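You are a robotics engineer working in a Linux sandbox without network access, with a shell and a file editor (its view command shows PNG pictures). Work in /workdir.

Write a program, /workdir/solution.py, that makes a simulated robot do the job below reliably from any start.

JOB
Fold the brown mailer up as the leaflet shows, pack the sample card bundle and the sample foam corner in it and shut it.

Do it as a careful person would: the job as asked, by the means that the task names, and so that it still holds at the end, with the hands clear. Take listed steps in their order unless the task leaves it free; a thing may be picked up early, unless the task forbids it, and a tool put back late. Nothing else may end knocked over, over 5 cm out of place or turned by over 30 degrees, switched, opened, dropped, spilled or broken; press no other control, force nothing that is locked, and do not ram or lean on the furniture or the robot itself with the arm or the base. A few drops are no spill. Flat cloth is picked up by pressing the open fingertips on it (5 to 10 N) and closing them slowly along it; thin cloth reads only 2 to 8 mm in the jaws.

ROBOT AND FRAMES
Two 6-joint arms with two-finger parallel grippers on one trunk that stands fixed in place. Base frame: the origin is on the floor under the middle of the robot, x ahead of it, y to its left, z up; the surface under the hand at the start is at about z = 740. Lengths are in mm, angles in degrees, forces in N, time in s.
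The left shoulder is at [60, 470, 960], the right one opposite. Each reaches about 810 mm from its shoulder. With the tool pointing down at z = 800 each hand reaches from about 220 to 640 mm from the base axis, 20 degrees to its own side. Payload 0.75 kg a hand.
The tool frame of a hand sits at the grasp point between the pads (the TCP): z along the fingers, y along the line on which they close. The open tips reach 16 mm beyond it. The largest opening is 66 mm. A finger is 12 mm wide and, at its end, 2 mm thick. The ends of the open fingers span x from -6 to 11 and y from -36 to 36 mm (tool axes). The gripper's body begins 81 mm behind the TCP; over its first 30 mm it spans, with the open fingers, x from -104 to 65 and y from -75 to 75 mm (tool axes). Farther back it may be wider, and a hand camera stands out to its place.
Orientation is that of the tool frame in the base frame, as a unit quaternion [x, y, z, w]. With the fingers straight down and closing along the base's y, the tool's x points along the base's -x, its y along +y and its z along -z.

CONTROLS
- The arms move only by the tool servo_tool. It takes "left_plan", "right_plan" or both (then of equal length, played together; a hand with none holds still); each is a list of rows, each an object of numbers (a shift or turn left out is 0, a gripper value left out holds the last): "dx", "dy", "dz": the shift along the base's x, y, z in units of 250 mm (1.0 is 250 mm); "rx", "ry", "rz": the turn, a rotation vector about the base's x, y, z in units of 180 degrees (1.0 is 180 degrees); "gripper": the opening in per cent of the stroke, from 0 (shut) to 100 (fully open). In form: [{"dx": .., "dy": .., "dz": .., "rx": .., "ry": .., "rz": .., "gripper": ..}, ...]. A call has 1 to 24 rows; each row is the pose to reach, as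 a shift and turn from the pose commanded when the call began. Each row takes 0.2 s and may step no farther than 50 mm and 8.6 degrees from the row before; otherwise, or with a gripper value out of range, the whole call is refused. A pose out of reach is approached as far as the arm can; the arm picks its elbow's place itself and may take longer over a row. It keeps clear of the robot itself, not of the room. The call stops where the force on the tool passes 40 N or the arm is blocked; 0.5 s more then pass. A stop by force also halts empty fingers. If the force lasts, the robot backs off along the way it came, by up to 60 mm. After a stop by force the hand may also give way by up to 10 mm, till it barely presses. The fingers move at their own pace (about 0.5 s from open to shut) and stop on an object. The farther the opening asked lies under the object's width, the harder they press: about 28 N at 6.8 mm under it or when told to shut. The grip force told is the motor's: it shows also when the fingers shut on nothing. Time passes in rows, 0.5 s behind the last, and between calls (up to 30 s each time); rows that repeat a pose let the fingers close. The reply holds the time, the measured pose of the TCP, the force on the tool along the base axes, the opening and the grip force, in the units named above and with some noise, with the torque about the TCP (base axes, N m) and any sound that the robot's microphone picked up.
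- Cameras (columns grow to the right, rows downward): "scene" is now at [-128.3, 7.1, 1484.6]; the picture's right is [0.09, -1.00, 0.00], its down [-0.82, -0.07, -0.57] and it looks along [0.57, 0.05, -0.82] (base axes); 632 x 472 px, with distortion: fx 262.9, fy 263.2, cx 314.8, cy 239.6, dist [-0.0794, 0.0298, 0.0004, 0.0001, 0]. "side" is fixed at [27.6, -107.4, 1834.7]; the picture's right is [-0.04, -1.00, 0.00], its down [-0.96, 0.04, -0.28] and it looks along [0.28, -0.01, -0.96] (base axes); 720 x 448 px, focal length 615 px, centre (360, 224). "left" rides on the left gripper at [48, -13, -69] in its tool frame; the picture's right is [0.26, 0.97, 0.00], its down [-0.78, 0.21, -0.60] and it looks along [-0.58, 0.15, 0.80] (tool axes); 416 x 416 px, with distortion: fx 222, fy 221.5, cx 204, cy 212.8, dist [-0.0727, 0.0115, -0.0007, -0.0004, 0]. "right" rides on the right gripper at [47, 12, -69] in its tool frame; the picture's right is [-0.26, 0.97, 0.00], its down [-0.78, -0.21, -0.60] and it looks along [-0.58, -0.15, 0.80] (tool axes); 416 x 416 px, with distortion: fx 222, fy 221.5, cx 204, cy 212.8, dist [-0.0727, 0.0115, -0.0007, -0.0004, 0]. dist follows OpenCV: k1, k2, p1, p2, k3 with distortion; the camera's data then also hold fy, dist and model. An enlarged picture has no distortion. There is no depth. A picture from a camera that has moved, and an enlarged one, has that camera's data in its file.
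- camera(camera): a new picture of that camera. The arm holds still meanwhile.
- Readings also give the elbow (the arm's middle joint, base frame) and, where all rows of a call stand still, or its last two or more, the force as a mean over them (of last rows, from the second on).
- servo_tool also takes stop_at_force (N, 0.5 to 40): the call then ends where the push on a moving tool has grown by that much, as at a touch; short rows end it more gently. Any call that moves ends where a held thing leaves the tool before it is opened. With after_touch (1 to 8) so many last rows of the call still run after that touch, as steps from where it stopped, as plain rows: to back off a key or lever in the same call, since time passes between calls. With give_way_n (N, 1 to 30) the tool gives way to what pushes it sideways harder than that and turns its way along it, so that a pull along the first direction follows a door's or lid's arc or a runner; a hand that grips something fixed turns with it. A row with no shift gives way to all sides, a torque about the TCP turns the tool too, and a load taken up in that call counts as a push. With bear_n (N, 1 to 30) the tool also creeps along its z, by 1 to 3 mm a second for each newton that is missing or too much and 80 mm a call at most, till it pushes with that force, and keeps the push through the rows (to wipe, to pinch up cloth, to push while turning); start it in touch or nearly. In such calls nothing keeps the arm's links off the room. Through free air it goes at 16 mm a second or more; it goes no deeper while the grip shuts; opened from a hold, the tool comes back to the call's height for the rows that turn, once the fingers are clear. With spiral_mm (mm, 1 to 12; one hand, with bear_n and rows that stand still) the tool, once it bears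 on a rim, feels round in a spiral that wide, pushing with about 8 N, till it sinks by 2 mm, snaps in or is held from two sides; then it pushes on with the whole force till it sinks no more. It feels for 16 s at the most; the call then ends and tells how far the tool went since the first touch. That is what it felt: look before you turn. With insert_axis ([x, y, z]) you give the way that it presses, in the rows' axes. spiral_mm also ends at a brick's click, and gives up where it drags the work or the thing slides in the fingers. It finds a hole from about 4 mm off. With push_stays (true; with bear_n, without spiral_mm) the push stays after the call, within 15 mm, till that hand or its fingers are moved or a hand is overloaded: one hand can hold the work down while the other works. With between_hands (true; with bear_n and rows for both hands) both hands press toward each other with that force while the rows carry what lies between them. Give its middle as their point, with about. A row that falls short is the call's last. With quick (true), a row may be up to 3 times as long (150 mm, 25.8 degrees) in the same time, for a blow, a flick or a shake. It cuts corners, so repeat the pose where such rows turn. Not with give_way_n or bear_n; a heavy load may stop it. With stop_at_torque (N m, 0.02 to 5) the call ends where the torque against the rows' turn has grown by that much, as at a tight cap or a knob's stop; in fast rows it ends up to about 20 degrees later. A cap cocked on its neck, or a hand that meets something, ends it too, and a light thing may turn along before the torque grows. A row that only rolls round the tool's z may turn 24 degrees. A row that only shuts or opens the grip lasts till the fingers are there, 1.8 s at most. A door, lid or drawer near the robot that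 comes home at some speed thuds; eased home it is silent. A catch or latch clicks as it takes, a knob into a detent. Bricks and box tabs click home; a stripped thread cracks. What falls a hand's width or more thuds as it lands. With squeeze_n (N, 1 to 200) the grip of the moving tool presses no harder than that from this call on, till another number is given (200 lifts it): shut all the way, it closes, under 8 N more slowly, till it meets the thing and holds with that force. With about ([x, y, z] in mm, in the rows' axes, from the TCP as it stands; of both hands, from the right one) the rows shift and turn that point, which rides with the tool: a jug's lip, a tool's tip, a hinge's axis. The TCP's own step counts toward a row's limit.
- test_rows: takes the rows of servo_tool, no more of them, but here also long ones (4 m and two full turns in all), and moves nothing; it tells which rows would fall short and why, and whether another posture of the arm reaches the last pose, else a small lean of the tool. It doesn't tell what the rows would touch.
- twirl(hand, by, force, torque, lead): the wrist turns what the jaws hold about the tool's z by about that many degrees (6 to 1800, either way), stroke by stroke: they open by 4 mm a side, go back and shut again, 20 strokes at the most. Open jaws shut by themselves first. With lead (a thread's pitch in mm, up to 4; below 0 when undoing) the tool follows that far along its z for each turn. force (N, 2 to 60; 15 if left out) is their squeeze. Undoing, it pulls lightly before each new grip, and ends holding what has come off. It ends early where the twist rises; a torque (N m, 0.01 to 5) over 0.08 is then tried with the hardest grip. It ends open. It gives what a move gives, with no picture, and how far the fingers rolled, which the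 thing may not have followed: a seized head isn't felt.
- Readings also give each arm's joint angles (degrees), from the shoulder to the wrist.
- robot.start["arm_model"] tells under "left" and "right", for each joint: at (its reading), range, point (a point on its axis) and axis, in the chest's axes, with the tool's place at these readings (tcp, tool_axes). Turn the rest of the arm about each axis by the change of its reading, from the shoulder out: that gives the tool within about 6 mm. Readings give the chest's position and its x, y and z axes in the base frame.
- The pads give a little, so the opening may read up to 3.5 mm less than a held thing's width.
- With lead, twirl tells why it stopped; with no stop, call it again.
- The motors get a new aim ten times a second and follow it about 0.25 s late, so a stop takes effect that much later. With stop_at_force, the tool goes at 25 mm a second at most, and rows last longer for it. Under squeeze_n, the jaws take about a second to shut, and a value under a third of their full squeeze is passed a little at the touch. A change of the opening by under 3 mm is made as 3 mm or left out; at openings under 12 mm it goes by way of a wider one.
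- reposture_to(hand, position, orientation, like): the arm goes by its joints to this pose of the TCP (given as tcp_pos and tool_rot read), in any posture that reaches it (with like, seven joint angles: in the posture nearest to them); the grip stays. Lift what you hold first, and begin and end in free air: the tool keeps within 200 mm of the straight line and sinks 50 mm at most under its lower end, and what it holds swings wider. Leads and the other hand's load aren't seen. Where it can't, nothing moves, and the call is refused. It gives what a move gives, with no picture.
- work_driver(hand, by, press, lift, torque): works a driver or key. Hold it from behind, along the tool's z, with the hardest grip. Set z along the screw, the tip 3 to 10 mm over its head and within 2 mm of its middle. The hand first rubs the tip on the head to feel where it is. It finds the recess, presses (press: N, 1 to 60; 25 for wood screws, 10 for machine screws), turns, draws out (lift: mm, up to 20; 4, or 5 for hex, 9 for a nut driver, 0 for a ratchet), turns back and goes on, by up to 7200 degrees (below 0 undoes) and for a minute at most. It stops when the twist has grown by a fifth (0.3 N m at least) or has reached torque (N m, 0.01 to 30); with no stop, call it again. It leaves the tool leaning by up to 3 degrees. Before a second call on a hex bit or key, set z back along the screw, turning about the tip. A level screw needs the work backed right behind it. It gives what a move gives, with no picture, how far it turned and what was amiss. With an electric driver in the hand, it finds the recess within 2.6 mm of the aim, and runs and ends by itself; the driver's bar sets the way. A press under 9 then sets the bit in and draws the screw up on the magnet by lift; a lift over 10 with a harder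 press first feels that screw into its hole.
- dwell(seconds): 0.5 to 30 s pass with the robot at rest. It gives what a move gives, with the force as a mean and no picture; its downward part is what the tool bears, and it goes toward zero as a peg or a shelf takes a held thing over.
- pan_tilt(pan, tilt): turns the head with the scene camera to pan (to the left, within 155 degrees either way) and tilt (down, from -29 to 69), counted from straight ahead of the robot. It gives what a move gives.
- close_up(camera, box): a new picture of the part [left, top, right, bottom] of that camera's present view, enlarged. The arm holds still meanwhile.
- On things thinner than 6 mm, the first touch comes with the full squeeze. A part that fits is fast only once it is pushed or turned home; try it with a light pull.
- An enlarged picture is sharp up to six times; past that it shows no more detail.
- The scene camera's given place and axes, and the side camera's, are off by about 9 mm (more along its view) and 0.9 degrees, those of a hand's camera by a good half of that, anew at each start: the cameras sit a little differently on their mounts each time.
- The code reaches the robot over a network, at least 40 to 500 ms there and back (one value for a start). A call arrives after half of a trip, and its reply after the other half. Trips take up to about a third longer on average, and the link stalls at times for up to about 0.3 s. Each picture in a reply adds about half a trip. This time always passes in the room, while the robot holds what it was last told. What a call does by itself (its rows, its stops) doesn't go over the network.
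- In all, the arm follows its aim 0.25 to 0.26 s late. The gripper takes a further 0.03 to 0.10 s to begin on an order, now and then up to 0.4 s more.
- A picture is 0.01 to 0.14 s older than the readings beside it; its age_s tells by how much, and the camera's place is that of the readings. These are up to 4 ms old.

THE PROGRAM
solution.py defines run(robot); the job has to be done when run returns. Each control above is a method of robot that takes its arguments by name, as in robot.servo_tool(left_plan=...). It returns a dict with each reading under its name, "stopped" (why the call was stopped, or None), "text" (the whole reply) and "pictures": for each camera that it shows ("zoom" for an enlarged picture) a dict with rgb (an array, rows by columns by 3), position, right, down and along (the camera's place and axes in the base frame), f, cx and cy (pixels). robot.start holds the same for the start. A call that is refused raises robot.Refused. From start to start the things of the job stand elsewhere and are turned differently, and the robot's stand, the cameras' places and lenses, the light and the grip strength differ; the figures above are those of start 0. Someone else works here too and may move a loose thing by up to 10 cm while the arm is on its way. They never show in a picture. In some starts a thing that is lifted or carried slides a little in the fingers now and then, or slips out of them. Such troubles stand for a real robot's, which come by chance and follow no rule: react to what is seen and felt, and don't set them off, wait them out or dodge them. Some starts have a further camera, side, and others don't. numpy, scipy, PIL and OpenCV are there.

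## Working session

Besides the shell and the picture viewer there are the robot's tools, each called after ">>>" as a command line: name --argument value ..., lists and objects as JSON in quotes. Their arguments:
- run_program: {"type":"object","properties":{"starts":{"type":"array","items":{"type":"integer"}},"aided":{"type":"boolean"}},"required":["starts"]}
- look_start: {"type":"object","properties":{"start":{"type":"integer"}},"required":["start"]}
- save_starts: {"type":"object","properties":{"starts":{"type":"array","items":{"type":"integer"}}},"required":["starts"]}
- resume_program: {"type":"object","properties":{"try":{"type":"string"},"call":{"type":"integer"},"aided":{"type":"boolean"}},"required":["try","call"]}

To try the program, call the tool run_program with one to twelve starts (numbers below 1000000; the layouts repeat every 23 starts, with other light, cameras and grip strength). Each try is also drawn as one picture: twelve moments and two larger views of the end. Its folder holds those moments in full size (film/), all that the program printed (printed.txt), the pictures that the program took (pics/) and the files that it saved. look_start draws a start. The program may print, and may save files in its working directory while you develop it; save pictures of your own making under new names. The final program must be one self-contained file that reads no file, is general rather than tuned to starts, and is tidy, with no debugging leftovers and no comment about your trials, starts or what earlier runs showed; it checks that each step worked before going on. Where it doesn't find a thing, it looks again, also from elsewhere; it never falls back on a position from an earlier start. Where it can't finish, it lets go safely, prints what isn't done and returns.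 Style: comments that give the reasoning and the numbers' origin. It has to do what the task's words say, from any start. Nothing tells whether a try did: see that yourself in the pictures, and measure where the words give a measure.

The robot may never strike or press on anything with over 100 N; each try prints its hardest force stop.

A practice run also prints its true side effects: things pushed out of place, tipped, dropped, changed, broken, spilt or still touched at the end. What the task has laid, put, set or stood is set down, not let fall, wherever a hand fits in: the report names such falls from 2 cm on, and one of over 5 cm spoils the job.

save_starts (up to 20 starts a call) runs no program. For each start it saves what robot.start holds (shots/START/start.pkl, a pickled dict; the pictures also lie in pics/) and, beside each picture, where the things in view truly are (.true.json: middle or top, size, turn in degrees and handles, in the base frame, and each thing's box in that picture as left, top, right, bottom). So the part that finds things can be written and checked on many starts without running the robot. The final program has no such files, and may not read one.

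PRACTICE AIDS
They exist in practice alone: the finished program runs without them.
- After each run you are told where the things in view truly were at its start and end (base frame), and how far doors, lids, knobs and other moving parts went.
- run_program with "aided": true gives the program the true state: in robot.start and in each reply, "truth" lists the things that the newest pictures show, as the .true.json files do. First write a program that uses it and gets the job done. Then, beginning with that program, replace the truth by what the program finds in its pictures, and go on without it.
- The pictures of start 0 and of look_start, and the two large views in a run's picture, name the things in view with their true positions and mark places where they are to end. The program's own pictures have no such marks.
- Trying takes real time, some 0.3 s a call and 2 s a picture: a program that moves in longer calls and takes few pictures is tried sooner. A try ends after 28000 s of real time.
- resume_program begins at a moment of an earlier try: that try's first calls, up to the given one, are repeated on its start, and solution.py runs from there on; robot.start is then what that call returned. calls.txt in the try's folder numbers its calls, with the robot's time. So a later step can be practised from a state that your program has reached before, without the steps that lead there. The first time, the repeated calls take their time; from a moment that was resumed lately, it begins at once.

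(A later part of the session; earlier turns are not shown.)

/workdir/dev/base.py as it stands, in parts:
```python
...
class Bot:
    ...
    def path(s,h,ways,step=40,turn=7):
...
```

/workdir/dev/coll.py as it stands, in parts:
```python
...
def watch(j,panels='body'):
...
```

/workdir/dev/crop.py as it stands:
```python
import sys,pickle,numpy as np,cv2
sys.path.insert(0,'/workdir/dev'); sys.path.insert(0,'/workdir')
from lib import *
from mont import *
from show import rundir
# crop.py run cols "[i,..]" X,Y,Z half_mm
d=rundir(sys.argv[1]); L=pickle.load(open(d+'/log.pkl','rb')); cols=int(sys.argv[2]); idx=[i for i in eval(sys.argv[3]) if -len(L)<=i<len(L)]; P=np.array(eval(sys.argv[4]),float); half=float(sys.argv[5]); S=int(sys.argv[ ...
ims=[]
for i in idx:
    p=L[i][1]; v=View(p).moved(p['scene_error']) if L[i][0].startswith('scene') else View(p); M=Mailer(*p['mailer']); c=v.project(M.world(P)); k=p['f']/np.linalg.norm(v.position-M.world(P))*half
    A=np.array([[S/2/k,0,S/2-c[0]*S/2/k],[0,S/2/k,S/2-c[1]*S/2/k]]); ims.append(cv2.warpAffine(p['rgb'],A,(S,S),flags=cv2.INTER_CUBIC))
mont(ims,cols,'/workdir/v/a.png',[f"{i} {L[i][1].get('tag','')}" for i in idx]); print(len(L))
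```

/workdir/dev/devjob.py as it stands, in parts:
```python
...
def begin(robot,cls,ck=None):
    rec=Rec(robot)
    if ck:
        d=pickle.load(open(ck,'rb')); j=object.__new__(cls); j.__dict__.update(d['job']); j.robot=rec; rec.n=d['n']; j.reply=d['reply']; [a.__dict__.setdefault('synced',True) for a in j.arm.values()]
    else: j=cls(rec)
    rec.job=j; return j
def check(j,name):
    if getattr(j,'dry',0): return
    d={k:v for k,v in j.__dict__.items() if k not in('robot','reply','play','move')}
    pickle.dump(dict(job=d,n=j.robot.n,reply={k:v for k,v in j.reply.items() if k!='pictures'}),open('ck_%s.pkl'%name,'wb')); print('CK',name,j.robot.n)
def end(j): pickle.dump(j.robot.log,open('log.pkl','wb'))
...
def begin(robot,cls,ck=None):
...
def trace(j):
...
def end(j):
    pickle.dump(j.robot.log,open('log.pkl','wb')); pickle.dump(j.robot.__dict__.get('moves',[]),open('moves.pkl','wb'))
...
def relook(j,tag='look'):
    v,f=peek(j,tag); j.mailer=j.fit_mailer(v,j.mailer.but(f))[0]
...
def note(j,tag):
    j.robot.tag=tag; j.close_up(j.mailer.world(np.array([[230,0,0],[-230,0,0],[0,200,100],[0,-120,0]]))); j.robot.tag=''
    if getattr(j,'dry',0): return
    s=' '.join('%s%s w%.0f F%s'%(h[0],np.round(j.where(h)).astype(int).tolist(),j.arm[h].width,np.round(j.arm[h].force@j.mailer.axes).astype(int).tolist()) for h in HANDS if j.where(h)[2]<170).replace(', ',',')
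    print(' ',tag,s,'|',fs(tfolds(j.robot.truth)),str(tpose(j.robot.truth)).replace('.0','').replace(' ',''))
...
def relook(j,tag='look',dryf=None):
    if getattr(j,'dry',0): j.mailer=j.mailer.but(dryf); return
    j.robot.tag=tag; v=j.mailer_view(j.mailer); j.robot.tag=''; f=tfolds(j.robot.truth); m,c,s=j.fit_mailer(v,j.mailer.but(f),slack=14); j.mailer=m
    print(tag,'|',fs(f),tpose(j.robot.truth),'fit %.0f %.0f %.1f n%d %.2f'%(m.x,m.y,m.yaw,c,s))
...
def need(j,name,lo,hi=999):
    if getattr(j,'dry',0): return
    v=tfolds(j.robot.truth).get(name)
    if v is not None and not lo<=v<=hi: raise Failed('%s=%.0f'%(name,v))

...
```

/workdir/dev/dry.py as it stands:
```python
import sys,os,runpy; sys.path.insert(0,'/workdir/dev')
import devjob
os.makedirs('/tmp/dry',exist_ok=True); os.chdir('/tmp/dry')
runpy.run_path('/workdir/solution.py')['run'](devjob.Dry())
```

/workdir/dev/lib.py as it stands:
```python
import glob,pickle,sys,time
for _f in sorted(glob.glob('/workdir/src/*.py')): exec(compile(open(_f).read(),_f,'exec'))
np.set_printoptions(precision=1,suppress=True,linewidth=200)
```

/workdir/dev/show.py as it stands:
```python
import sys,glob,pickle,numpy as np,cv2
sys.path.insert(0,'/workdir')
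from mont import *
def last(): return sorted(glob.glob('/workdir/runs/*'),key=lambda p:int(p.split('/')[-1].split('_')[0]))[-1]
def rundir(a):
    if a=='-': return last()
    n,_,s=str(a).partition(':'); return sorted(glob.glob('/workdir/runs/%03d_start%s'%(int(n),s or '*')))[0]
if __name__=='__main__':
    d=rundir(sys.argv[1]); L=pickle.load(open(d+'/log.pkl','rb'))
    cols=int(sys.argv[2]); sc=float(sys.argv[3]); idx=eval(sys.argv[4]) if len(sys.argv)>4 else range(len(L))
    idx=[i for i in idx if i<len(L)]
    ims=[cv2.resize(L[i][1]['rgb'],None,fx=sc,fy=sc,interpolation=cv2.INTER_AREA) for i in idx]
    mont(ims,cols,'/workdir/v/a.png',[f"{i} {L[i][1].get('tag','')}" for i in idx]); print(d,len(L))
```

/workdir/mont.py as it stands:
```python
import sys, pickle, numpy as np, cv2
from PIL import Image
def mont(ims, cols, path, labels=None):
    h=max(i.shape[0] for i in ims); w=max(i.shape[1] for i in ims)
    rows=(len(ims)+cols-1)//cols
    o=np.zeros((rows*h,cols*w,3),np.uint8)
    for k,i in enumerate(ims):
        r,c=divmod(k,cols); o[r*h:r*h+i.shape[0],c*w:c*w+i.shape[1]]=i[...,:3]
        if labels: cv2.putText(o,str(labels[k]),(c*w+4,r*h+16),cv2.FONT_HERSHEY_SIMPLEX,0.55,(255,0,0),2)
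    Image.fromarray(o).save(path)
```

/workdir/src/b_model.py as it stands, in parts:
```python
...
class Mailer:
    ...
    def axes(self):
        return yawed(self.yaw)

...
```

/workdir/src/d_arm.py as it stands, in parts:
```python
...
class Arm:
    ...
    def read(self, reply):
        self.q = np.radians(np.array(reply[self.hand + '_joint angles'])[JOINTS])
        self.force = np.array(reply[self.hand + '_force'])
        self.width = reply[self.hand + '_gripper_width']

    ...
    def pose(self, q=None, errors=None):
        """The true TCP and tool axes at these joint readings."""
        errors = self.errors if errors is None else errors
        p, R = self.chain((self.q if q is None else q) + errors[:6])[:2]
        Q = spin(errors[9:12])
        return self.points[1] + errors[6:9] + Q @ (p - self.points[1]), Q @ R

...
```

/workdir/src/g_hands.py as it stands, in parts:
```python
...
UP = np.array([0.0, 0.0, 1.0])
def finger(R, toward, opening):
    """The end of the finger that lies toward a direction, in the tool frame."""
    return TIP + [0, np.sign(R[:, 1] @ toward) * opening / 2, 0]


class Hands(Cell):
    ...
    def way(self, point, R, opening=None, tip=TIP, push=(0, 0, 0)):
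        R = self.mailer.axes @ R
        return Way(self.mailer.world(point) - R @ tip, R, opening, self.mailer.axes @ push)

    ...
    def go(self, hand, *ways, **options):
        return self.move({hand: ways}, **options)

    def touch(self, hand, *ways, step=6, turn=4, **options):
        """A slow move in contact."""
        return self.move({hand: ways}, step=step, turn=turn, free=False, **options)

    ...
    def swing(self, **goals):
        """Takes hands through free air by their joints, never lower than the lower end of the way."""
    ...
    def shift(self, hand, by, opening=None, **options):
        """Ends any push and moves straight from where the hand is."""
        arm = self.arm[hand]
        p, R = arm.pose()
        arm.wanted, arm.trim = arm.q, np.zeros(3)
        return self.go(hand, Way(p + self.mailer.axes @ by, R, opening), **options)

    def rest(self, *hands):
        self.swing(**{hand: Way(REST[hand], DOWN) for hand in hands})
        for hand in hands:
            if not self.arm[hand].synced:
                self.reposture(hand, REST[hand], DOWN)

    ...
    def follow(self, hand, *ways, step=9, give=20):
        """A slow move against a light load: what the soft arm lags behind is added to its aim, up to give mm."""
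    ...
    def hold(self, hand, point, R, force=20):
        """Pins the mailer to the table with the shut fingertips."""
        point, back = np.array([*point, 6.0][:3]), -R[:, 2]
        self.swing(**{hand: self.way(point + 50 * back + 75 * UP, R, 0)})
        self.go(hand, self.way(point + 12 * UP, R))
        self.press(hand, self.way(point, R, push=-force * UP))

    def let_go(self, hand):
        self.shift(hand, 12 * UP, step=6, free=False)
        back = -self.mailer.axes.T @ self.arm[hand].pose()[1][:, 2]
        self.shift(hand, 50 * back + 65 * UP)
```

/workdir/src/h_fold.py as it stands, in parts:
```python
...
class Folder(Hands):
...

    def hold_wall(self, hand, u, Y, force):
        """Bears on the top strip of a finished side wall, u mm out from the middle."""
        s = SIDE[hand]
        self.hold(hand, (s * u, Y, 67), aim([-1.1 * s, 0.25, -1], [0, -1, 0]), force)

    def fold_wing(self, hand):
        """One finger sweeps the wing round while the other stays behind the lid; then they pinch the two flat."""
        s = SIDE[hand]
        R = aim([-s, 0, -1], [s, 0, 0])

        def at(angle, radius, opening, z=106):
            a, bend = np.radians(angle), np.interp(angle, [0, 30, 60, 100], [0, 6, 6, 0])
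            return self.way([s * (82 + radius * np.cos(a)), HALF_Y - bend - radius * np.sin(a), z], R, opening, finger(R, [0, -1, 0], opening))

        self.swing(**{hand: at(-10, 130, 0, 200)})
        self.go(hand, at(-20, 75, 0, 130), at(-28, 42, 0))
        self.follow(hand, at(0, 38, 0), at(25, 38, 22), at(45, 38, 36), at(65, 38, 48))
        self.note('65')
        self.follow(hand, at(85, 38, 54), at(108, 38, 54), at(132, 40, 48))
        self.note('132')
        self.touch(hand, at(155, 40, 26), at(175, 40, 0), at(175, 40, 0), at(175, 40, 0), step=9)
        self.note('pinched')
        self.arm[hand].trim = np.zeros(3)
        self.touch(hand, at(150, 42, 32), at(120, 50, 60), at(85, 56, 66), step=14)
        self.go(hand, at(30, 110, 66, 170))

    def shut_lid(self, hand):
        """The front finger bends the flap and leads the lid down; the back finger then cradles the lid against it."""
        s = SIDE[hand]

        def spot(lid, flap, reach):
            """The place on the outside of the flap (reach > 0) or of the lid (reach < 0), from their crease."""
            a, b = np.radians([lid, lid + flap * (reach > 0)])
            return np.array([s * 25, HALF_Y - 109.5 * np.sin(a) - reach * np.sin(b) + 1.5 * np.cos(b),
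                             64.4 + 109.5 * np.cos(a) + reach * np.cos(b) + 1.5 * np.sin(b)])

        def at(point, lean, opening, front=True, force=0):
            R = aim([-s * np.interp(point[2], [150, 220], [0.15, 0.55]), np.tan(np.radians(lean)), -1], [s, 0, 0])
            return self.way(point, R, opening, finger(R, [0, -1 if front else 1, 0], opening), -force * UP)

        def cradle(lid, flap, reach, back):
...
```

>>> resume_program --try "077_start12" --call 424 --aided true

```text
start 12: the program ran to its end; ended at 1000 s after 65 calls; force stops 0; side effects: sample box right roll is still touched; picture: runs/079_start12/film.png
truly, at the start (base frame, mm): brown mailer middle [387.0, 130.0, 741.0], turned -88.0 degrees; sample card bundle middle [391.0, 453.0, 748.0], turned 55.0 degrees; brown mailer inside top [391.0, 130.0, 743.0], turned -88.0 degrees; sample foam corner middle [531.0, -172.0, 748.0], turned 33.0 degrees; brown mailer right wall top middle [391.0, -30.0, 741.0], turned to 0.0 degrees (shut 90.0, open 0.0); brown mailer right inner wall middle [392.0, -64.0, 741.0], turned to 0.0 degrees (shut 90.0, open 0.0); brown mailer right outer wall middle [391.0, 5.0, 741.0], turned to -0.0 degrees (shut 90.0, open 0.0); brown mailer right front ear middle [304.0, 13.0, 741.0], turned to -0.0 degrees (shut 90.0, open 0.0); brown mailer right back ear middle [477.0, 18.0, 741.0], turned to 0.0 degrees (shut 90.0, open 0.0); brown mailer front wall middle [300.0, 128.0, 741.0], turned to 0.0 degrees (shut 90.0, open 0.0); brown mailer back wall middle [475.0, 132.0, 741.0], turned to -0.0 degrees (shut 90.0, open 0.0); brown mailer left wall top middle [383.0, 290.0, 741.0], turned to 0.0 degrees (shut 90.0, open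 0.0); brown mailer left outer wall middle [384.0, 255.0, 741.0], turned to -0.0 degrees (shut 90.0, open 0.0); brown mailer left inner wall middle [382.0, 324.0, 741.0], turned to 0.0 degrees (shut 90.0, open 0.0); brown mailer left front ear middle [298.0, 243.0, 741.0], turned to -0.0 degrees (shut 90.0, open 0.0); brown mailer right lid wing middle [565.0, 30.0, 741.0], turned to 0.0 degrees (shut 90.0, open 0.0)
truly, at the end (base frame, mm): brown mailer middle [303.0, -392.0, 821.0], turned -81.0 degrees; sample card bundle middle [391.0, 453.0, 748.0], turned 55.0 degrees; brown mailer inside top [307.0, -391.0, 821.0], turned -81.0 degrees; sample foam corner middle [531.0, -172.0, 748.0], turned 33.0 degrees; brown mailer right wall top middle [321.0, -402.0, 929.0], turned to 93.7 degrees (shut 90.0, open 0.0); brown mailer right lid wing middle [320.0, -383.0, 932.0], turned to 93.4 degrees (shut 90.0, open 0.0); brown mailer right front ear middle [285.0, -425.0, 914.0], turned to 89.5 degrees (shut 90.0, open 0.0); brown mailer right outer wall middle [317.0, -428.0, 912.0], turned to 89.6 degrees (shut 90.0, open 0.0); brown mailer right inner wall middle [316.0, -423.0, 907.0], turned to 85.6 degrees (shut 90.0, open 0.0); brown mailer lid middle [328.0, -318.0, 880.0], turned to 51.1 degrees (shut 90.0, open 0.0); brown mailer front wall middle [251.0, -366.0, 850.0], turned to 89.5 degrees (shut 90.0, open 0.0); brown mailer tuck flap middle [270.0, -277.0, 923.0], turned to -0.1 degrees (shut 90.0, open 0.0); brown mailer back wall middle [363.0, -370.0, 832.0], turned to 90.8 degrees (shut 90.0, open 0.0); brown mailer left lid wing middle [303.0, -280.0, 809.0], turned to 92.9 degrees (shut 90.0, open 0.0); brown mailer left wall top middle [302.0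, -286.0, 792.0], turned to 93.9 degrees (shut 90.0, open 0.0); brown mailer left inner wall middle [298.0, -313.0, 775.0], turned to 85.4 degrees (shut 90.0, open 0.0)
truly, parts that move: brown mailer right wall top turns from 90 (shut) to 0 (open) degrees: 0 at the start, 0 to 94.9 on the way, 93.7 at the end; brown mailer right inner wall turns from 90 (shut) to 0 (open) degrees: 0 at the start, 0 to 85.6 on the way, 85.6 at the end; brown mailer right outer wall turns from 90 (shut) to 0 (open) degrees: -0 at the start, -0 to 89.6 on the way, 89.6 at the end; brown mailer right front ear turns from 90 (shut) to 0 (open) degrees: -0 at the start, -0 to 89.5 on the way, 89.5 at the end; brown mailer right back ear turns from 90 (shut) to 0 (open) degrees: 0 at the start, 0 to 0 on the way, 0 at the end; brown mailer front wall turns from 90 (shut) to 0 (open) degrees: 0 at the start, 0 to 89.5 on the way, 89.5 at the end; brown mailer back wall turns from 90 (shut) to 0 (open) degrees: -0 at the start, -0 to 91.2 on the way, 90.8 at the end; brown mailer left wall top turns from 90 (shut) to 0 (open) degrees: 0 at the start, 0 to 95 on the way, 93.9 at the end
  65 l[-90,-25,66] w0 F[0,2,26] r[97,41,106] w48 F[2,2,-2] | back=91 front=90 li=85 lo=90 lt=95 lw=94 lid=6 ri=86 ro=90 rt=94 rw=70 [357,24,-91,0]
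  132 l[-90,-26,65] w0 F[1,1,25] r[56,52,106] w48 F[2,-2,0] | back=89 front=90 li=85 lo=90 lt=95 lw=94 ri=86 ro=90 rt=94 rw=140 [357,24,-90,0]
  pinched l[-91,-25,65] w0 F[-1,1,27] r[45,55,107] w6 F[8,-3,2] | back=89 front=90 li=85 lo=90 lt=95 lw=94 ri=86 ro=90 rt=94 rw=172 [360,26,-89,0]
look | back=89 front=90 li=85 lo=90 lt=95 lw=93 ri=86 ro=90 rt=94 rw=93 [358.0, 28.0, -89.0, 0] fit 364 26 -89.0 n97 0.28
CK wings 454
  45/22 l[-25,-59,157] w0 F[-2,0,1] r[91,-29,66] w0 F[-2,4,22] | back=91 flap=4 front=90 li=85 lo=90 lt=94 lw=93 lid=50 ri=86 ro=90 rt=95 rw=93 [357,28,-89,0]
  52/70 l[-24,-35,111] w60 F[3,2,1] r[91,-29,66] w0 F[-4,4,21] | back=91 flap=3 front=90 li=85 lo=90 lt=94 lw=93 lid=69 ri=86 ro=90 rt=95 rw=93 [357,28,-89,0]
  50/118 l[-26,-12,100] w48 F[-1,-1,3] r[91,-29,66] w0 F[-3,3,22] | back=91 front=90 li=85 lo=90 lt=94 lw=93 lid=71 ri=86 ro=90 rt=95 rw=93 [357,28,-89,0]
  67/112 l[-25,-25,82] w48 F[1,1,1] r[91,-29,66] w0 F[-1,4,23] | back=91 front=90 li=85 lo=90 lt=94 lw=93 lid=84 ri=86 ro=90 rt=95 rw=93 [357,28,-89,0]
  80 l[-27,-47,75] w66 F[-1,0,2] r[91,-29,66] w0 F[-3,3,22] | back=91 front=90 li=85 lo=90 lt=94 lw=93 lid=85 ri=86 ro=90 rt=95 rw=93 [357,28,-89,0]
  90 l[-26,-46,72] w65 F[-5,-1,27] r[91,-29,66] w0 F[-4,4,21] | back=91 front=90 li=85 lo=90 lt=94 lw=93 lid=88 ri=86 ro=90 rt=95 rw=93 [357,28,-89,0]
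look | back=91 front=90 li=85 lo=90 lt=94 lw=93 lid=51 ri=86 ro=90 rt=94 rw=93 [303.0, -392.0, -81.0, 51] fit 364 26 -89.0 n0 0.00
CK shut 489
```

```bash
cd /workdir; python3 dev/crop.py 79 4 "[4,5,6,7,8,9]" "(20,-20,90)" 130 350; tail -12 runs/079_start12/calls.txt | cut -c1-200; ls runs/079_start12/film
```

```text
11
478 979.9 s close_up
479 982.1 s servo_tool
480 982.5 s close_up
481 984.1 s servo_tool
482 984.4 s close_up
483 986.5 s servo_tool
484 988.0 s servo_tool
485 991.5 s servo_tool
486 993.4 s servo_tool
487 994.9 s servo_tool
488 999.1 s servo_tool
489 999.5 s close_up
00_887s.png
01_887s.png
02_934s.png
03_934s.png
04_934s.png
05_934s.png
06_984s.png
07_984s.png
08_984s.png
09_984s.png
10_1000s.png
11_1000s.png
```

View /workdir/v/a.png

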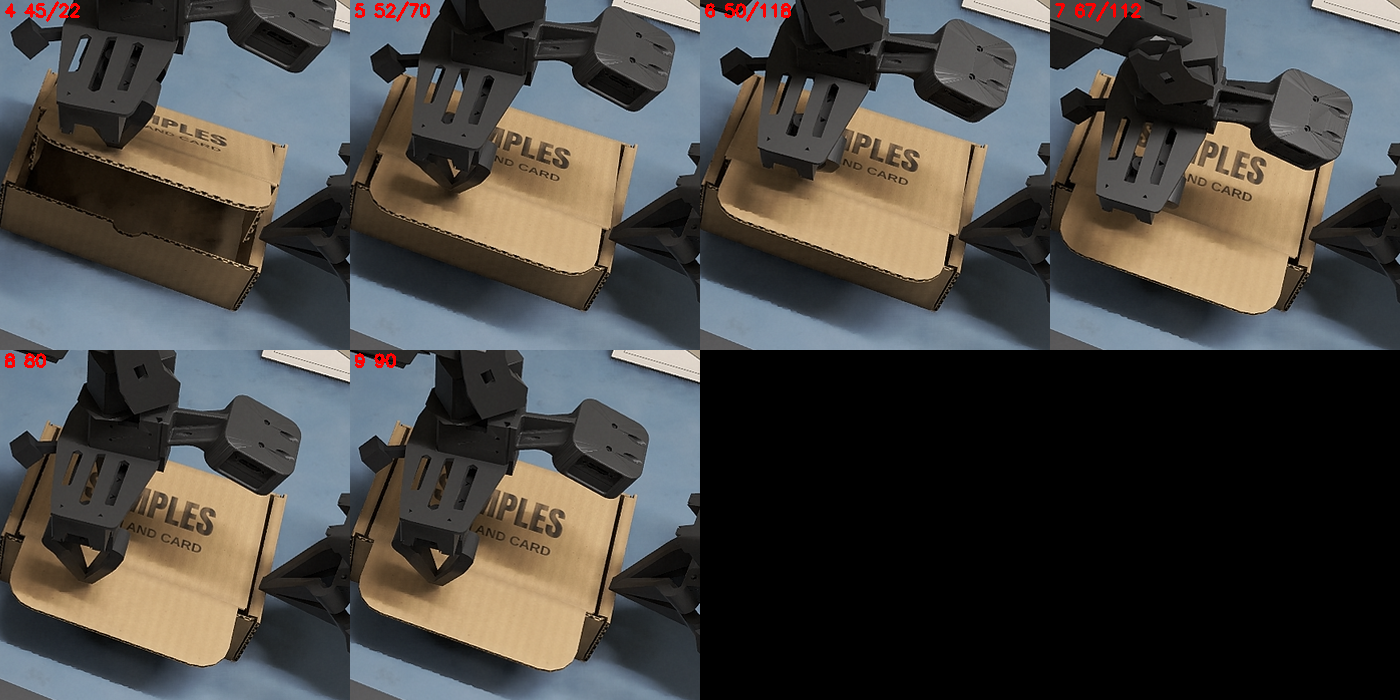

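View /workdir/runs/079_start12/film.png

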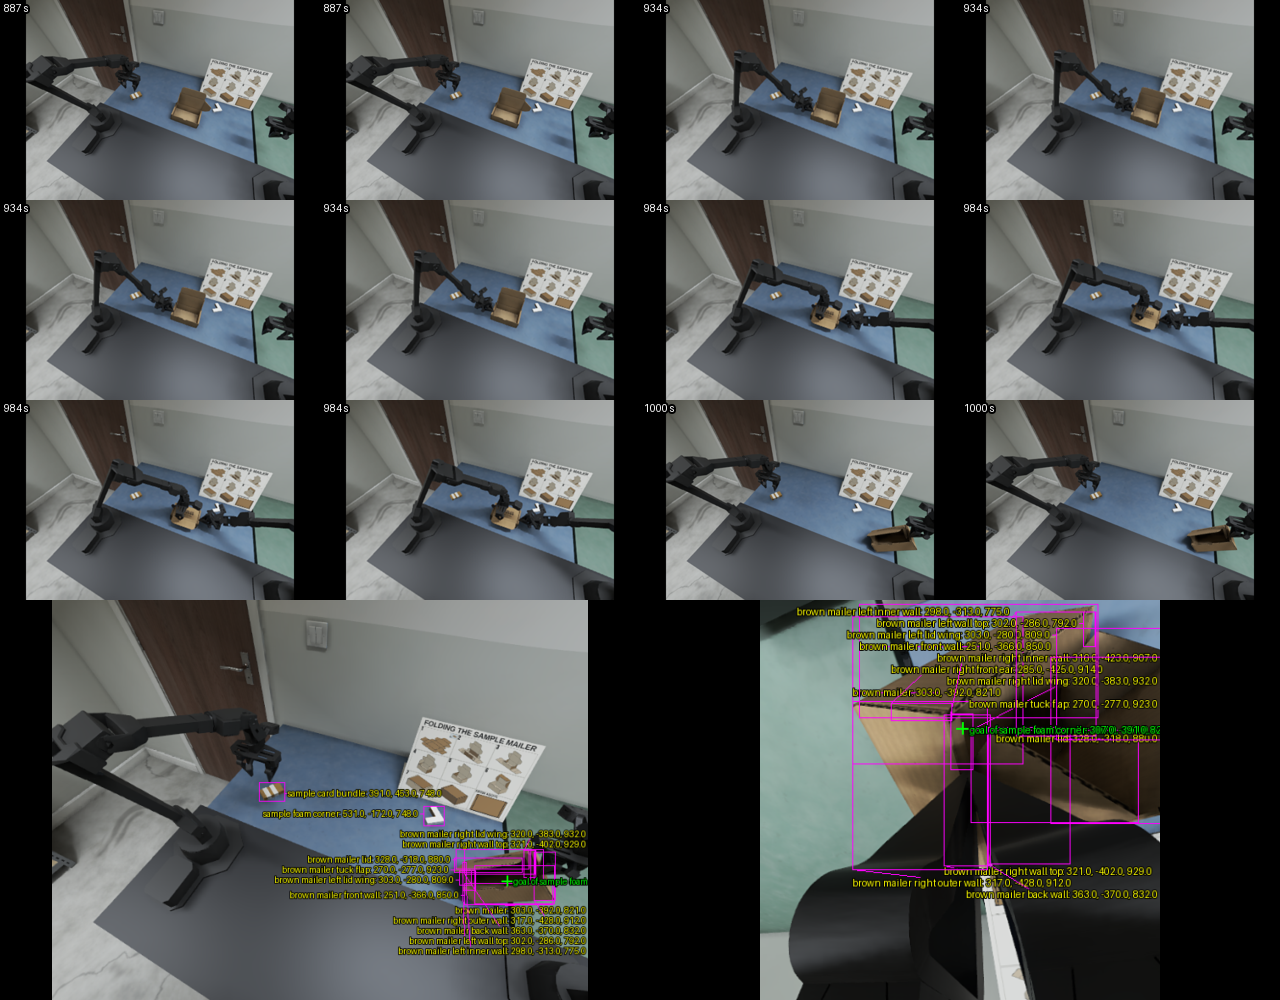

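```bash
cd /workdir; python3 - <<'E'
s=open('src/g_hands.py').read()
a=s.index('    def let_go')
s=s[:a]+'''    def let_go(self, hand):
        """Lifts off and parts the fingers, between whose tips an edge may have caught."""
        self.shift(hand, 11 * UP, step=6, free=False)
        self.shift(hand, 3 * UP, 14, step=1.5)
        back = -self.mailer.axes.T @ self.arm[hand].pose()[1][:, 2]
        self.shift(hand, 50 * back + 65 * UP)
'''
open('src/g_hands.py','w').write(s)
s=open('src/h_fold.py').read()
a=s.index('    def hold_wall')
s=s[:a]+'''    def hold_wall(self, hand, u, Y, force):
        """Bears on the top strip of a finished side wall, u mm out from the middle."""
        s = SIDE[hand]
        self.hold(hand, (s * u, Y, 67), aim([-1.35 * s, 0, -1], [0, -1, 0]), force)

    def wing_way(self, hand, angle, radius, opening, z=104, force=0):
        """The front fingertip on a circle round the wing's crease, which moves forward as the lid gives."""
        s, a = SIDE[hand], np.radians(angle)
        R = aim([-1.8 * s, 0, -1], [s, 0, 0])
        Y = HALF_Y - np.interp(angle, [0, 30, 60, 100], [0, 6, 6, 0]) - radius * np.sin(a)
        return self.way([s * (82 + radius * np.cos(a)), Y, z], R, opening, finger(R, [0, -1, 0], opening), -force * UP)

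    def pinch_wing(self, hand):
        """One finger sweeps the wing round while the other stays behind the lid; then they pinch the two flat."""
        def at(*place):
            return self.wing_way(hand, *place)

        self.swing(**{hand: at(-10, 130, 0, 200)})
        self.go(hand, at(-20, 75, 0, 130), at(-28, 42, 0))
        self.follow(hand, at(0, 38, 0), at(25, 38, 22), at(45, 38, 36), at(65, 38, 48), at(85, 38, 54), at(108, 38, 54), at(132, 38, 48))
        self.note('132')
        self.arm[hand].trim = self.arm[hand].trim / 2
        self.touch(hand, at(155, 37, 26), *[at(175, 37, 0)] * 3, step=9)
        self.note('pinched')

    def release_wing(self, hand):
        def at(*place):
            return self.wing_way(hand, *place)

        self.arm[hand].trim = np.zeros(3)
        self.touch(hand, at(172, 37, 12), at(150, 40, 32), at(120, 48, 60), at(85, 56, 66), step=14)
        self.go(hand, at(30, 110, 66, 170))

    @staticmethod
    def lid_spot(hand, lid, flap, reach):
        """The place on the outside of the flap (reach > 0) or of the lid (reach < 0), counted from their crease."""
        a, b = np.radians([lid, lid + flap * (reach > 0)])
        return np.array([SIDE[hand] * 25, HALF_Y - 109.5 * np.sin(a) - reach * np.sin(b) + 1.5 * np.cos(b),
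                         64.4 + 109.5 * np.cos(a) + reach * np.cos(b) + 1.5 * np.sin(b)])

    def lid_way(self, hand, point, lean, opening, front=True, force=0):
        """The front (or back) fingertip at a point; high up the hand leans toward its shoulder to stay in reach."""
        s = SIDE[hand]
        R = aim([-s * np.interp(point[2], [150, 220], [0.15, 0.55]), np.tan(np.radians(lean)), -1], [s, 0, 0])
        return self.way(point, R, opening, finger(R, [0, -1 if front else 1, 0], opening), -force * UP)

    def fold_flap(self, hand):
        def at(flap, reach=42, lean=0):
            return self.lid_way(hand, self.lid_spot(hand, 3, flap, reach), lean, 0)

        self.swing(**{hand: at(0, 85)})
        self.go(hand, at(-20, 75), at(-28, 46), step=25)
        self.follow(hand, *[at(flap) for flap in (0, 25, 50, 75)])
        self.note('75')
        self.follow(hand, at(97, 40, 5), at(118, 40, 12))
        self.note('118')
        self.arm[hand].trim = np.zeros(3)
        self.touch(hand, at(90), at(60, 46), step=14)
        self.go(hand, at(45, 90))

    def shut_lid(self, hand):
        """The front finger bends the flap and leads the lid down; the back finger then cradles the lid against it."""
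        def spot(*place):
            return self.lid_spot(hand, *place)

        def at(*place):
            return self.lid_way(hand, *place)

        def cradle(lid, flap, reach, back):
            point = spot(lid, flap, reach)
            gap = spot(lid, flap, -back) - point
            return at(point, np.degrees(np.arctan2(gap[2], gap[1])), min(np.linalg.norm(gap), OPEN))

        lid, flap = self.mailer.folds['lid'], self.mailer.folds['flap']
        self.swing(**{hand: at(spot(lid, flap, 42) + 55 * UP, 0, 0)})
        self.go(hand, at(spot(lid, flap - 18, 44), 0, 0), step=25)
        self.follow(hand, *[at(spot(max(lid, a), b, 42), 0, opening) for a, b, opening in ((8, 64, 0), (22, 72, 10), (36, 80, 40), (46, 90, 60))])
        self.note('46/90')
        self.follow(hand, cradle(48, 104, 40, 48), cradle(50, 118, 38, 48))
        self.note('50/118')
        self.follow(hand, cradle(58, 118, 36, 48), cradle(67, 112, 28, 48))
        self.note('67/112')
        self.touch(hand, at(spot(72, 0, -42), 0, OPEN, False, 2), at(spot(80, 0, -40), -5, OPEN, False, 4))
        self.note('80')
        self.touch(hand, at(spot(90, 0, -38), -5, OPEN, False, 12))
        self.note('90')
        self.touch(hand, at(spot(90, 0, -38) + 25 * UP, -5, OPEN, False))
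        self.go(hand, at(spot(90, 0, -38) + 110 * UP, -5, OPEN, False))
'''
open('src/h_fold.py','w').write(s)
E
cat > solution.py <<'E'
import sys; sys.path.insert(0,'/workdir/dev')
from devjob import *
from coll import *
def run(robot):
    j=begin(robot,Folder,'/workdir/runs/079_start12/ck_wings.pkl')
    try:
        trace(j)
        if getattr(j,'dry',0): watch(j,False)
        j.hold_wall('right',88,-25,18)
        j.pinch_wing('left'); j.touch('left',j.wing_way('left',175,37,0,104,7)); j.let_go('right'); j.note('clamped')
        j.fold_flap('right'); j.rest('right'); j.release_wing('left'); j.rest('left'); relook(j,dryf={'flap':58}); check(j,'flap'); need(j,'flap',45)
        j.hold_wall('right',88,-30,18)
        j.shut_lid('left'); j.rest('left'); j.let_go('right'); j.rest('right'); relook(j); check(j,'shut')
    except Failed as e: print('FAILED',e)
    finally: end(j)
E
python3 dev/dry.py
```

```text
(no output)
```

>>> resume_program --try "079_start12" --call 454 --aided true

```text
start 12: the program ran to its end; ended at 1014 s after 39 calls; force stops 0; side effects: none; picture: runs/080_start12/film.png
truly, at the start (base frame, mm): brown mailer middle [387.0, 130.0, 741.0], turned -88.0 degrees; sample card bundle middle [391.0, 453.0, 748.0], turned 55.0 degrees; brown mailer inside top [391.0, 130.0, 743.0], turned -88.0 degrees; sample foam corner middle [531.0, -172.0, 748.0], turned 33.0 degrees; brown mailer right wall top middle [391.0, -30.0, 741.0], turned to 0.0 degrees (shut 90.0, open 0.0); brown mailer right inner wall middle [392.0, -64.0, 741.0], turned to 0.0 degrees (shut 90.0, open 0.0); brown mailer right outer wall middle [391.0, 5.0, 741.0], turned to -0.0 degrees (shut 90.0, open 0.0); brown mailer right front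 ear middle [304.0, 13.0, 741.0], turned to -0.0 degrees (shut 90.0, open 0.0); brown mailer right back ear middle [477.0, 18.0, 741.0], turned to 0.0 degrees (shut 90.0, open 0.0); brown mailer front wall middle [300.0, 128.0, 741.0], turned to 0.0 degrees (shut 90.0, open 0.0); brown mailer back wall middle [475.0, 132.0, 741.0], turned to -0.0 degrees (shut 90.0, open 0.0); brown mailer left wall top middle [383.0, 290.0, 741.0], turned to 0.0 degrees (shut 90.0, open 0.0); brown mailer left outer wall middle [384.0, 255.0, 741.0], turned to -0.0 degrees (shut 90.0, open 0.0); brown mailer left inner wall middle [382.0, 324.0, 741.0], turned to 0.0 degrees (shut 90.0, open 0.0); brown mailer left front ear middle [298.0, 243.0, 741.0], turned to -0.0 degrees (shut 90.0, open 0.0); brown mailer right lid wing middle [565.0, 30.0, 741.0], turned to 0.0 degrees (shut 90.0, open 0.0)
truly, at the end (base frame, mm): brown mailer middle [378.0, -1.0, 741.0], turned -82.0 degrees; sample card bundle middle [391.0, 453.0, 748.0], turned 55.0 degrees; brown mailer inside top [382.0, 0.0, 743.0], turned -82.0 degrees; sample foam corner middle [531.0, -172.0, 748.0], turned 33.0 degrees; brown mailer left lid wing middle [394.0, 79.0, 856.0], turned to 103.6 degrees (shut 90.0, open 0.0); brown mailer left wall top middle [366.0, 89.0, 804.0], turned to 93.8 degrees (shut 90.0, open 0.0); brown mailer right wall top middle [391.0, -90.0, 805.0], turned to 75.4 degrees (shut 90.0, open 0.0); brown mailer right lid wing middle [415.0, -77.0, 856.0], turned to 92.9 degrees (shut 90.0, open 0.0); brown mailer left outer wall middle [365.0, 92.0, 773.0], turned to 89.6 degrees (shut 90.0, open 0.0); brown mailer right outer wall middle [391.0, -93.0, 773.0], turned to 89.7 degrees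 (shut 90.0, open 0.0); brown mailer left front ear middle [335.0, 84.0, 772.0], turned to 89.5 degrees (shut 90.0, open 0.0); brown mailer right inner wall middle [390.0, -86.0, 775.0], turned to 103.8 degrees (shut 90.0, open 0.0); brown mailer left inner wall middle [366.0, 85.0, 773.0], turned to 85.5 degrees (shut 90.0, open 0.0); brown mailer tuck flap middle [413.0, 4.0, 940.0], turned to 1.2 degrees (shut 90.0, open 0.0); brown mailer lid middle [427.0, 6.0, 859.0], turned to 9.6 degrees (shut 90.0, open 0.0); brown mailer front wall middle [322.0, -9.0, 773.0], turned to 89.6 degrees (shut 90.0, open 0.0)
truly, parts that move: brown mailer right wall top turns from 90 (shut) to 0 (open) degrees: 0 at the start, 0 to 94.9 on the way, 75.4 at the end; brown mailer right inner wall turns from 90 (shut) to 0 (open) degrees: 0 at the start, 0 to 103.8 on the way, 103.8 at the end; brown mailer right outer wall turns from 90 (shut) to 0 (open) degrees: -0 at the start, -0 to 90.4 on the way, 89.7 at the end; brown mailer right front ear turns from 90 (shut) to 0 (open) degrees: -0 at the start, -0 to 89.5 on the way, 89.5 at the end; brown mailer right back ear turns from 90 (shut) to 0 (open) degrees: 0 at the start, 0 to 0 on the way, 0 at the end; brown mailer front wall turns from 90 (shut) to 0 (open) degrees: 0 at the start, 0 to 89.6 on the way, 89.6 at the end; brown mailer back wall turns from 90 (shut) to 0 (open) degrees: -0 at the start, -0 to 91.2 on the way, 89.3 at the end; brown mailer left wall top turns from 90 (shut) to 0 (open) degrees: 0 at the start, 0 to 95 on the way, 93.8 at the end
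  132 l[-58,51,102] w48 F[-2,-1,1] r[89,-25,65] w0 F[-1,1,22] | back=89 front=90 li=85 lo=90 lt=94 lw=138 ri=86 ro=90 rt=95 rw=93 [358,28,-89,0]
  pinched l[-52,58,104] w6 F[-10,-4,4] r[90,-24,65] w0 F[2,1,25] | back=88 front=90 li=85 lo=90 lt=94 lw=172 ri=86 ro=90 rt=95 rw=93 [359,27,-90,1]
  clamped l[-25,30,107] w6 F[11,-2,10] r[119,-41,158] w14 F[-14,4,-12] | back=89 li=85 lo=90 lt=94 lw=172 rfe=90 ri=102 ro=90 rt=77 rw=93 [335,-50,-85,29]
  75 l[-44,48,98] w6 F[1,1,8] | back=89 front=90 li=86 lo=90 lt=94 lw=172 lid=24 rfe=90 ri=104 rt=75 rw=93 [336,-21,-80,41]
  118 l[-44,48,98] w6 F[2,1,7] r[24,14,155] w0 F[1,1,1] | front=90 li=86 lo=90 lt=94 lw=172 lid=25 rfe=90 ri=104 ro=90 rt=75 rw=93 [336,-21,-80,41]
look | front=90 lfe=90 li=86 lo=90 lt=94 lw=104 lid=10 ri=104 ro=90 rt=75 rw=93 [378.0, -1.0, -82.0, 0] fit 384 -3 -82.4 n104 0.39
CK flap 493
FAILED flap=1
```

```bash
cd /workdir; python3 - <<'E'
s=open('src/g_hands.py').read()
a=s.index('    def let_go')
s=s[:a]+'''    def let_go(self, hand):
        self.shift(hand, 12 * UP, step=6, free=False)
        back = -self.mailer.axes.T @ self.arm[hand].pose()[1][:, 2]
        self.shift(hand, 50 * back + 65 * UP)
'''
open('src/g_hands.py','w').write(s)
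s=open('src/h_fold.py').read()
a=s.index('    def hold_wall'); b=s.index('    def wing_way')
s=s[:a]+'''    def hold_wall(self, hand, Y, force):
        """Bears on a double wall with the finger's flank; its thin end would cut into the narrow top strip."""
        s = SIDE[hand]
        self.hold(hand, (s * 75, Y, 65), aim([-1.3 * s, 0.1, -1], [0, -1, 0]), force)

'''+s[b:]
s=s.replace('''        self.note('pinched')
''','''        self.shift(hand, 0 * UP, free=False)
        self.note('pinched')
''')
a=s.index("        self.follow(hand, *[at(spot(max(lid, a)"); b=s.index("        self.note('50/118')")
s=s[:a]+'''        self.follow(hand, *[at(spot(max(lid, a), flap + b, 40), lean, opening) for a, b, lean, opening in ((10, 4, 0, 0), (24, 6, -4, 30), (38, 9, -10, OPEN))])
        self.note('38')
        self.follow(hand, cradle(49, 72, 36, 42), cradle(50, 88, 38, 44))
        self.note('50/88')
        self.follow(hand, cradle(50, 104, 39, 46), cradle(50, 118, 38, 48))
'''+s[b:]
open('src/h_fold.py','w').write(s)
s=open('solution.py').read()
s=s.replace("j.hold_wall('right',88,-25,18)","j.hold_wall('right',-20,20)").replace("        j.hold_wall('right',88,-30,18)\n","").replace("j.rest('left'); j.let_go('right'); j.rest('right'); relook(j); check(j,'shut')","j.rest('left'); relook(j); check(j,'shut')")
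s=s.replace("j.touch('left',j.wing_way('left',175,37,0,104,7));","j.touch('left',Way(*j.arm['left'].pose(),0,-7*UP));")
open('solution.py','w').write(s)
E
python3 dev/dry.py
```

```text
(no output)
```

>>> resume_program --try "079_start12" --call 454 --aided true

```text
start 12: the program ran to its end; ended at 1062 s after 75 calls; force stops 0; side effects: none; picture: runs/081_start12/film.png
truly, at the start (base frame, mm): brown mailer middle [387.0, 130.0, 741.0], turned -88.0 degrees; sample card bundle middle [391.0, 453.0, 748.0], turned 55.0 degrees; brown mailer inside top [391.0, 130.0, 743.0], turned -88.0 degrees; sample foam corner middle [531.0, -172.0, 748.0], turned 33.0 degrees; brown mailer right wall top middle [391.0, -30.0, 741.0], turned to 0.0 degrees (shut 90.0, open 0.0); brown mailer right inner wall middle [392.0, -64.0, 741.0], turned to 0.0 degrees (shut 90.0, open 0.0); brown mailer right outer wall middle [391.0, 5.0, 741.0], turned to -0.0 degrees (shut 90.0, open 0.0); brown mailer right front ear middle [304.0, 13.0, 741.0], turned to -0.0 degrees (shut 90.0, open 0.0); brown mailer right back ear middle [477.0, 18.0, 741.0], turned to 0.0 degrees (shut 90.0, open 0.0); brown mailer front wall middle [300.0, 128.0, 741.0], turned to 0.0 degrees (shut 90.0, open 0.0); brown mailer back wall middle [475.0, 132.0, 741.0], turned to -0.0 degrees (shut 90.0, open 0.0); brown mailer left wall top middle [383.0, 290.0, 741.0], turned to 0.0 degrees (shut 90.0, open 0.0); brown mailer left outer wall middle [384.0, 255.0, 741.0], turned to -0.0 degrees (shut 90.0, open 0.0); brown mailer left inner wall middle [382.0, 324.0, 741.0], turned to 0.0 degrees (shut 90.0, open 0.0); brown mailer left front ear middle [298.0, 243.0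, 741.0], turned to -0.0 degrees (shut 90.0, open 0.0); brown mailer right lid wing middle [565.0, 30.0, 741.0], turned to 0.0 degrees (shut 90.0, open 0.0)
truly, at the end (base frame, mm): brown mailer middle [433.0, 19.0, 741.0], turned -94.0 degrees; sample card bundle middle [391.0, 453.0, 748.0], turned 55.0 degrees; brown mailer inside top [437.0, 19.0, 743.0], turned -94.0 degrees; sample foam corner middle [531.0, -172.0, 748.0], turned 33.0 degrees; brown mailer left wall top middle [439.0, 109.0, 804.0], turned to 93.8 degrees (shut 90.0, open 0.0); brown mailer left lid wing middle [463.0, 94.0, 856.0], turned to 103.1 degrees (shut 90.0, open 0.0); brown mailer left outer wall middle [439.0, 112.0, 773.0], turned to 89.6 degrees (shut 90.0, open 0.0); brown mailer left inner wall middle [439.0, 105.0, 773.0], turned to 85.5 degrees (shut 90.0, open 0.0); brown mailer right wall top middle [426.0, -71.0, 804.0], turned to 93.9 degrees (shut 90.0, open 0.0); brown mailer right lid wing middle [452.0, -63.0, 856.0], turned to 93.2 degrees (shut 90.0, open 0.0); brown mailer right outer wall middle [426.0, -74.0, 773.0], turned to 89.6 degrees (shut 90.0, open 0.0); brown mailer right inner wall middle [427.0, -67.0, 773.0], turned to 85.4 degrees (shut 90.0, open 0.0); brown mailer tuck flap middle [446.0, 18.0, 921.0], turned to 66.1 degrees (shut 90.0, open 0.0); brown mailer front wall middle [376.0, 23.0, 773.0], turned to 89.6 degrees (shut 90.0, open 0.0); brown mailer lid middle [480.0, 16.0, 859.0], turned to 7.2 degrees (shut 90.0, open 0.0)
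truly, parts that move: brown mailer right wall top turns from 90 (shut) to 0 (open) degrees: 0 at the start, 0 to 94.9 on the way, 93.9 at the end; brown mailer right inner wall turns from 90 (shut) to 0 (open) degrees: 0 at the start, 0 to 85.6 on the way, 85.4 at the end; brown mailer right outer wall turns from 90 (shut) to 0 (open) degrees: -0 at the start, -0 to 90.3 on the way, 89.6 at the end; brown mailer right front ear turns from 90 (shut) to 0 (open) degrees: -0 at the start, -0 to -0 on the way, -0 at the end; brown mailer right back ear turns from 90 (shut) to 0 (open) degrees: 0 at the start, 0 to 0 on the way, 0 at the end; brown mailer front wall turns from 90 (shut) to 0 (open) degrees: 0 at the start, 0 to 89.6 on the way, 89.6 at the end; brown mailer back wall turns from 90 (shut) to 0 (open) degrees: -0 at the start, -0 to 91.2 on the way, 90.9 at the end; brown mailer left wall top turns from 90 (shut) to 0 (open) degrees: 0 at the start, 0 to 94.9 on the way, 93.8 at the end
  132 l[-57,52,103] w48 F[-2,-1,1] r[76,-19,64] w0 F[-1,2,25] | back=89 front=90 li=85 lo=90 lt=94 lw=138 ri=85 ro=90 rt=95 rw=93 [358,28,-89,0]
  pinched l[-51,58,104] w6 F[-3,-2,1] r[77,-19,63] w0 F[0,1,28] | back=88 front=90 li=85 lo=90 lt=94 lw=172 ri=86 ro=90 rt=95 rw=93 [359,27,-90,1]
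  clamped l[-52,57,102] w6 F[-3,0,12] | back=89 front=90 li=85 lo=90 lt=94 lw=172 ri=85 ro=90 rt=94 rw=93 [359,27,-90,0]
  75 l[-51,52,101] w7 F[-4,-5,13] | back=89 flap=70 front=90 li=85 lo=90 lt=94 lw=172 lid=10 ri=85 ro=90 rt=94 rw=93 [360,26,-90,1]
  118 l[-50,54,101] w6 F[1,0,10] r[24,13,155] w0 F[1,-2,2] | back=90 flap=119 front=90 li=85 lo=90 lt=94 lw=172 ri=85 ro=90 rt=94 rw=93 [361,24,-88,0]
look | back=90 flap=64 front=90 li=86 lo=90 lt=94 lw=104 ri=85 ro=90 rt=94 rw=93 [370.0, 16.0, -92.0, 0] fit 375 12 -92.2 n142 0.48
CK flap 501
  38 l[-26,-16,130] w66 F[-1,-3,3] | back=91 flap=115 front=90 li=86 lo=90 lt=94 lw=103 lid=18 ri=85 ro=90 rt=94 rw=93 [418,16,-89,0]
  50/88 l[-25,-23,109] w61 F[3,3,-1] | back=91 flap=66 front=90 li=86 lo=90 lt=94 lw=103 lid=7 ri=85 ro=90 rt=94 rw=93 [433,19,-94,0]
  50/118 l[-25,-13,102] w48 F[2,1,0] | back=91 flap=66 front=90 li=86 lo=90 lt=94 lw=103 lid=7 ri=85 ro=90 rt=94 rw=93 [433,19,-94,0]
  67/112 l[-24,-25,82] w48 F[0,0,1] | back=91 flap=66 front=90 li=86 lo=90 lt=94 lw=103 lid=7 ri=85 ro=90 rt=94 rw=93 [433,19,-94,0]
  80 l[-28,-45,75] w66 F[-2,-2,1] | back=91 flap=66 front=90 li=86 lo=90 lt=94 lw=103 lid=7 ri=85 ro=90 rt=94 rw=93 [433,19,-94,0]
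  90 l[-34,-52,51] w66 F[0,1,0] | back=91 flap=66 front=90 li=86 lo=90 lt=94 lw=103 lid=7 ri=85 ro=90 rt=94 rw=93 [433,19,-94,0]
look | flap=66 front=90 li=86 lo=90 lt=94 lw=103 lid=7 ri=85 ro=90 rt=94 rw=93 [433.0, 19.0, -94.0, 0] fit 354 20 -93.3 n24 0.08
CK shut 529
```

```bash
cd /workdir; python3 - <<'E'
s=open('src/h_fold.py').read()
a=s.index("        self.swing(**{hand: at(spot(lid, flap, 42) + 55"); b=s.index("        self.note('50/118')")
s=s[:a]+'''        self.swing(**{hand: at(spot(lid, flap, 34) + 55 * UP, 0, OPEN)})
        self.go(hand, at(spot(lid, flap - 18, 36), 0, OPEN), step=25)
        for a, b, lean in ((10, 4, 0), (24, 6, -4), (38, 9, -10)):
            self.follow(hand, at(spot(max(lid, a), flap + b, 34), lean, OPEN))
            self.note(str(a))
        self.follow(hand, cradle(49, 76, 34, 46))
        self.note('49/76')
        self.follow(hand, cradle(50, 88, 36, 47), cradle(50, 98, 38, 47))
        self.note('50/98')
        self.follow(hand, cradle(50, 108, 38, 47), cradle(50, 118, 38, 48))
'''+s[b:]
open('src/h_fold.py','w').write(s)
E
cat > solution.py <<'E'
import sys; sys.path.insert(0,'/workdir/dev')
from devjob import *
from coll import *
def run(robot):
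    j=begin(robot,Folder,'/workdir/runs/081_start12/ck_flap.pkl')
    try:
        trace(j)
        if getattr(j,'dry',0): watch(j,False)
        j.shut_lid('left'); j.rest('left'); relook(j); check(j,'shut')
    except Failed as e: print('FAILED',e)
    finally: end(j)
E
python3 dev/dry.py
```

```text
(no output)
```

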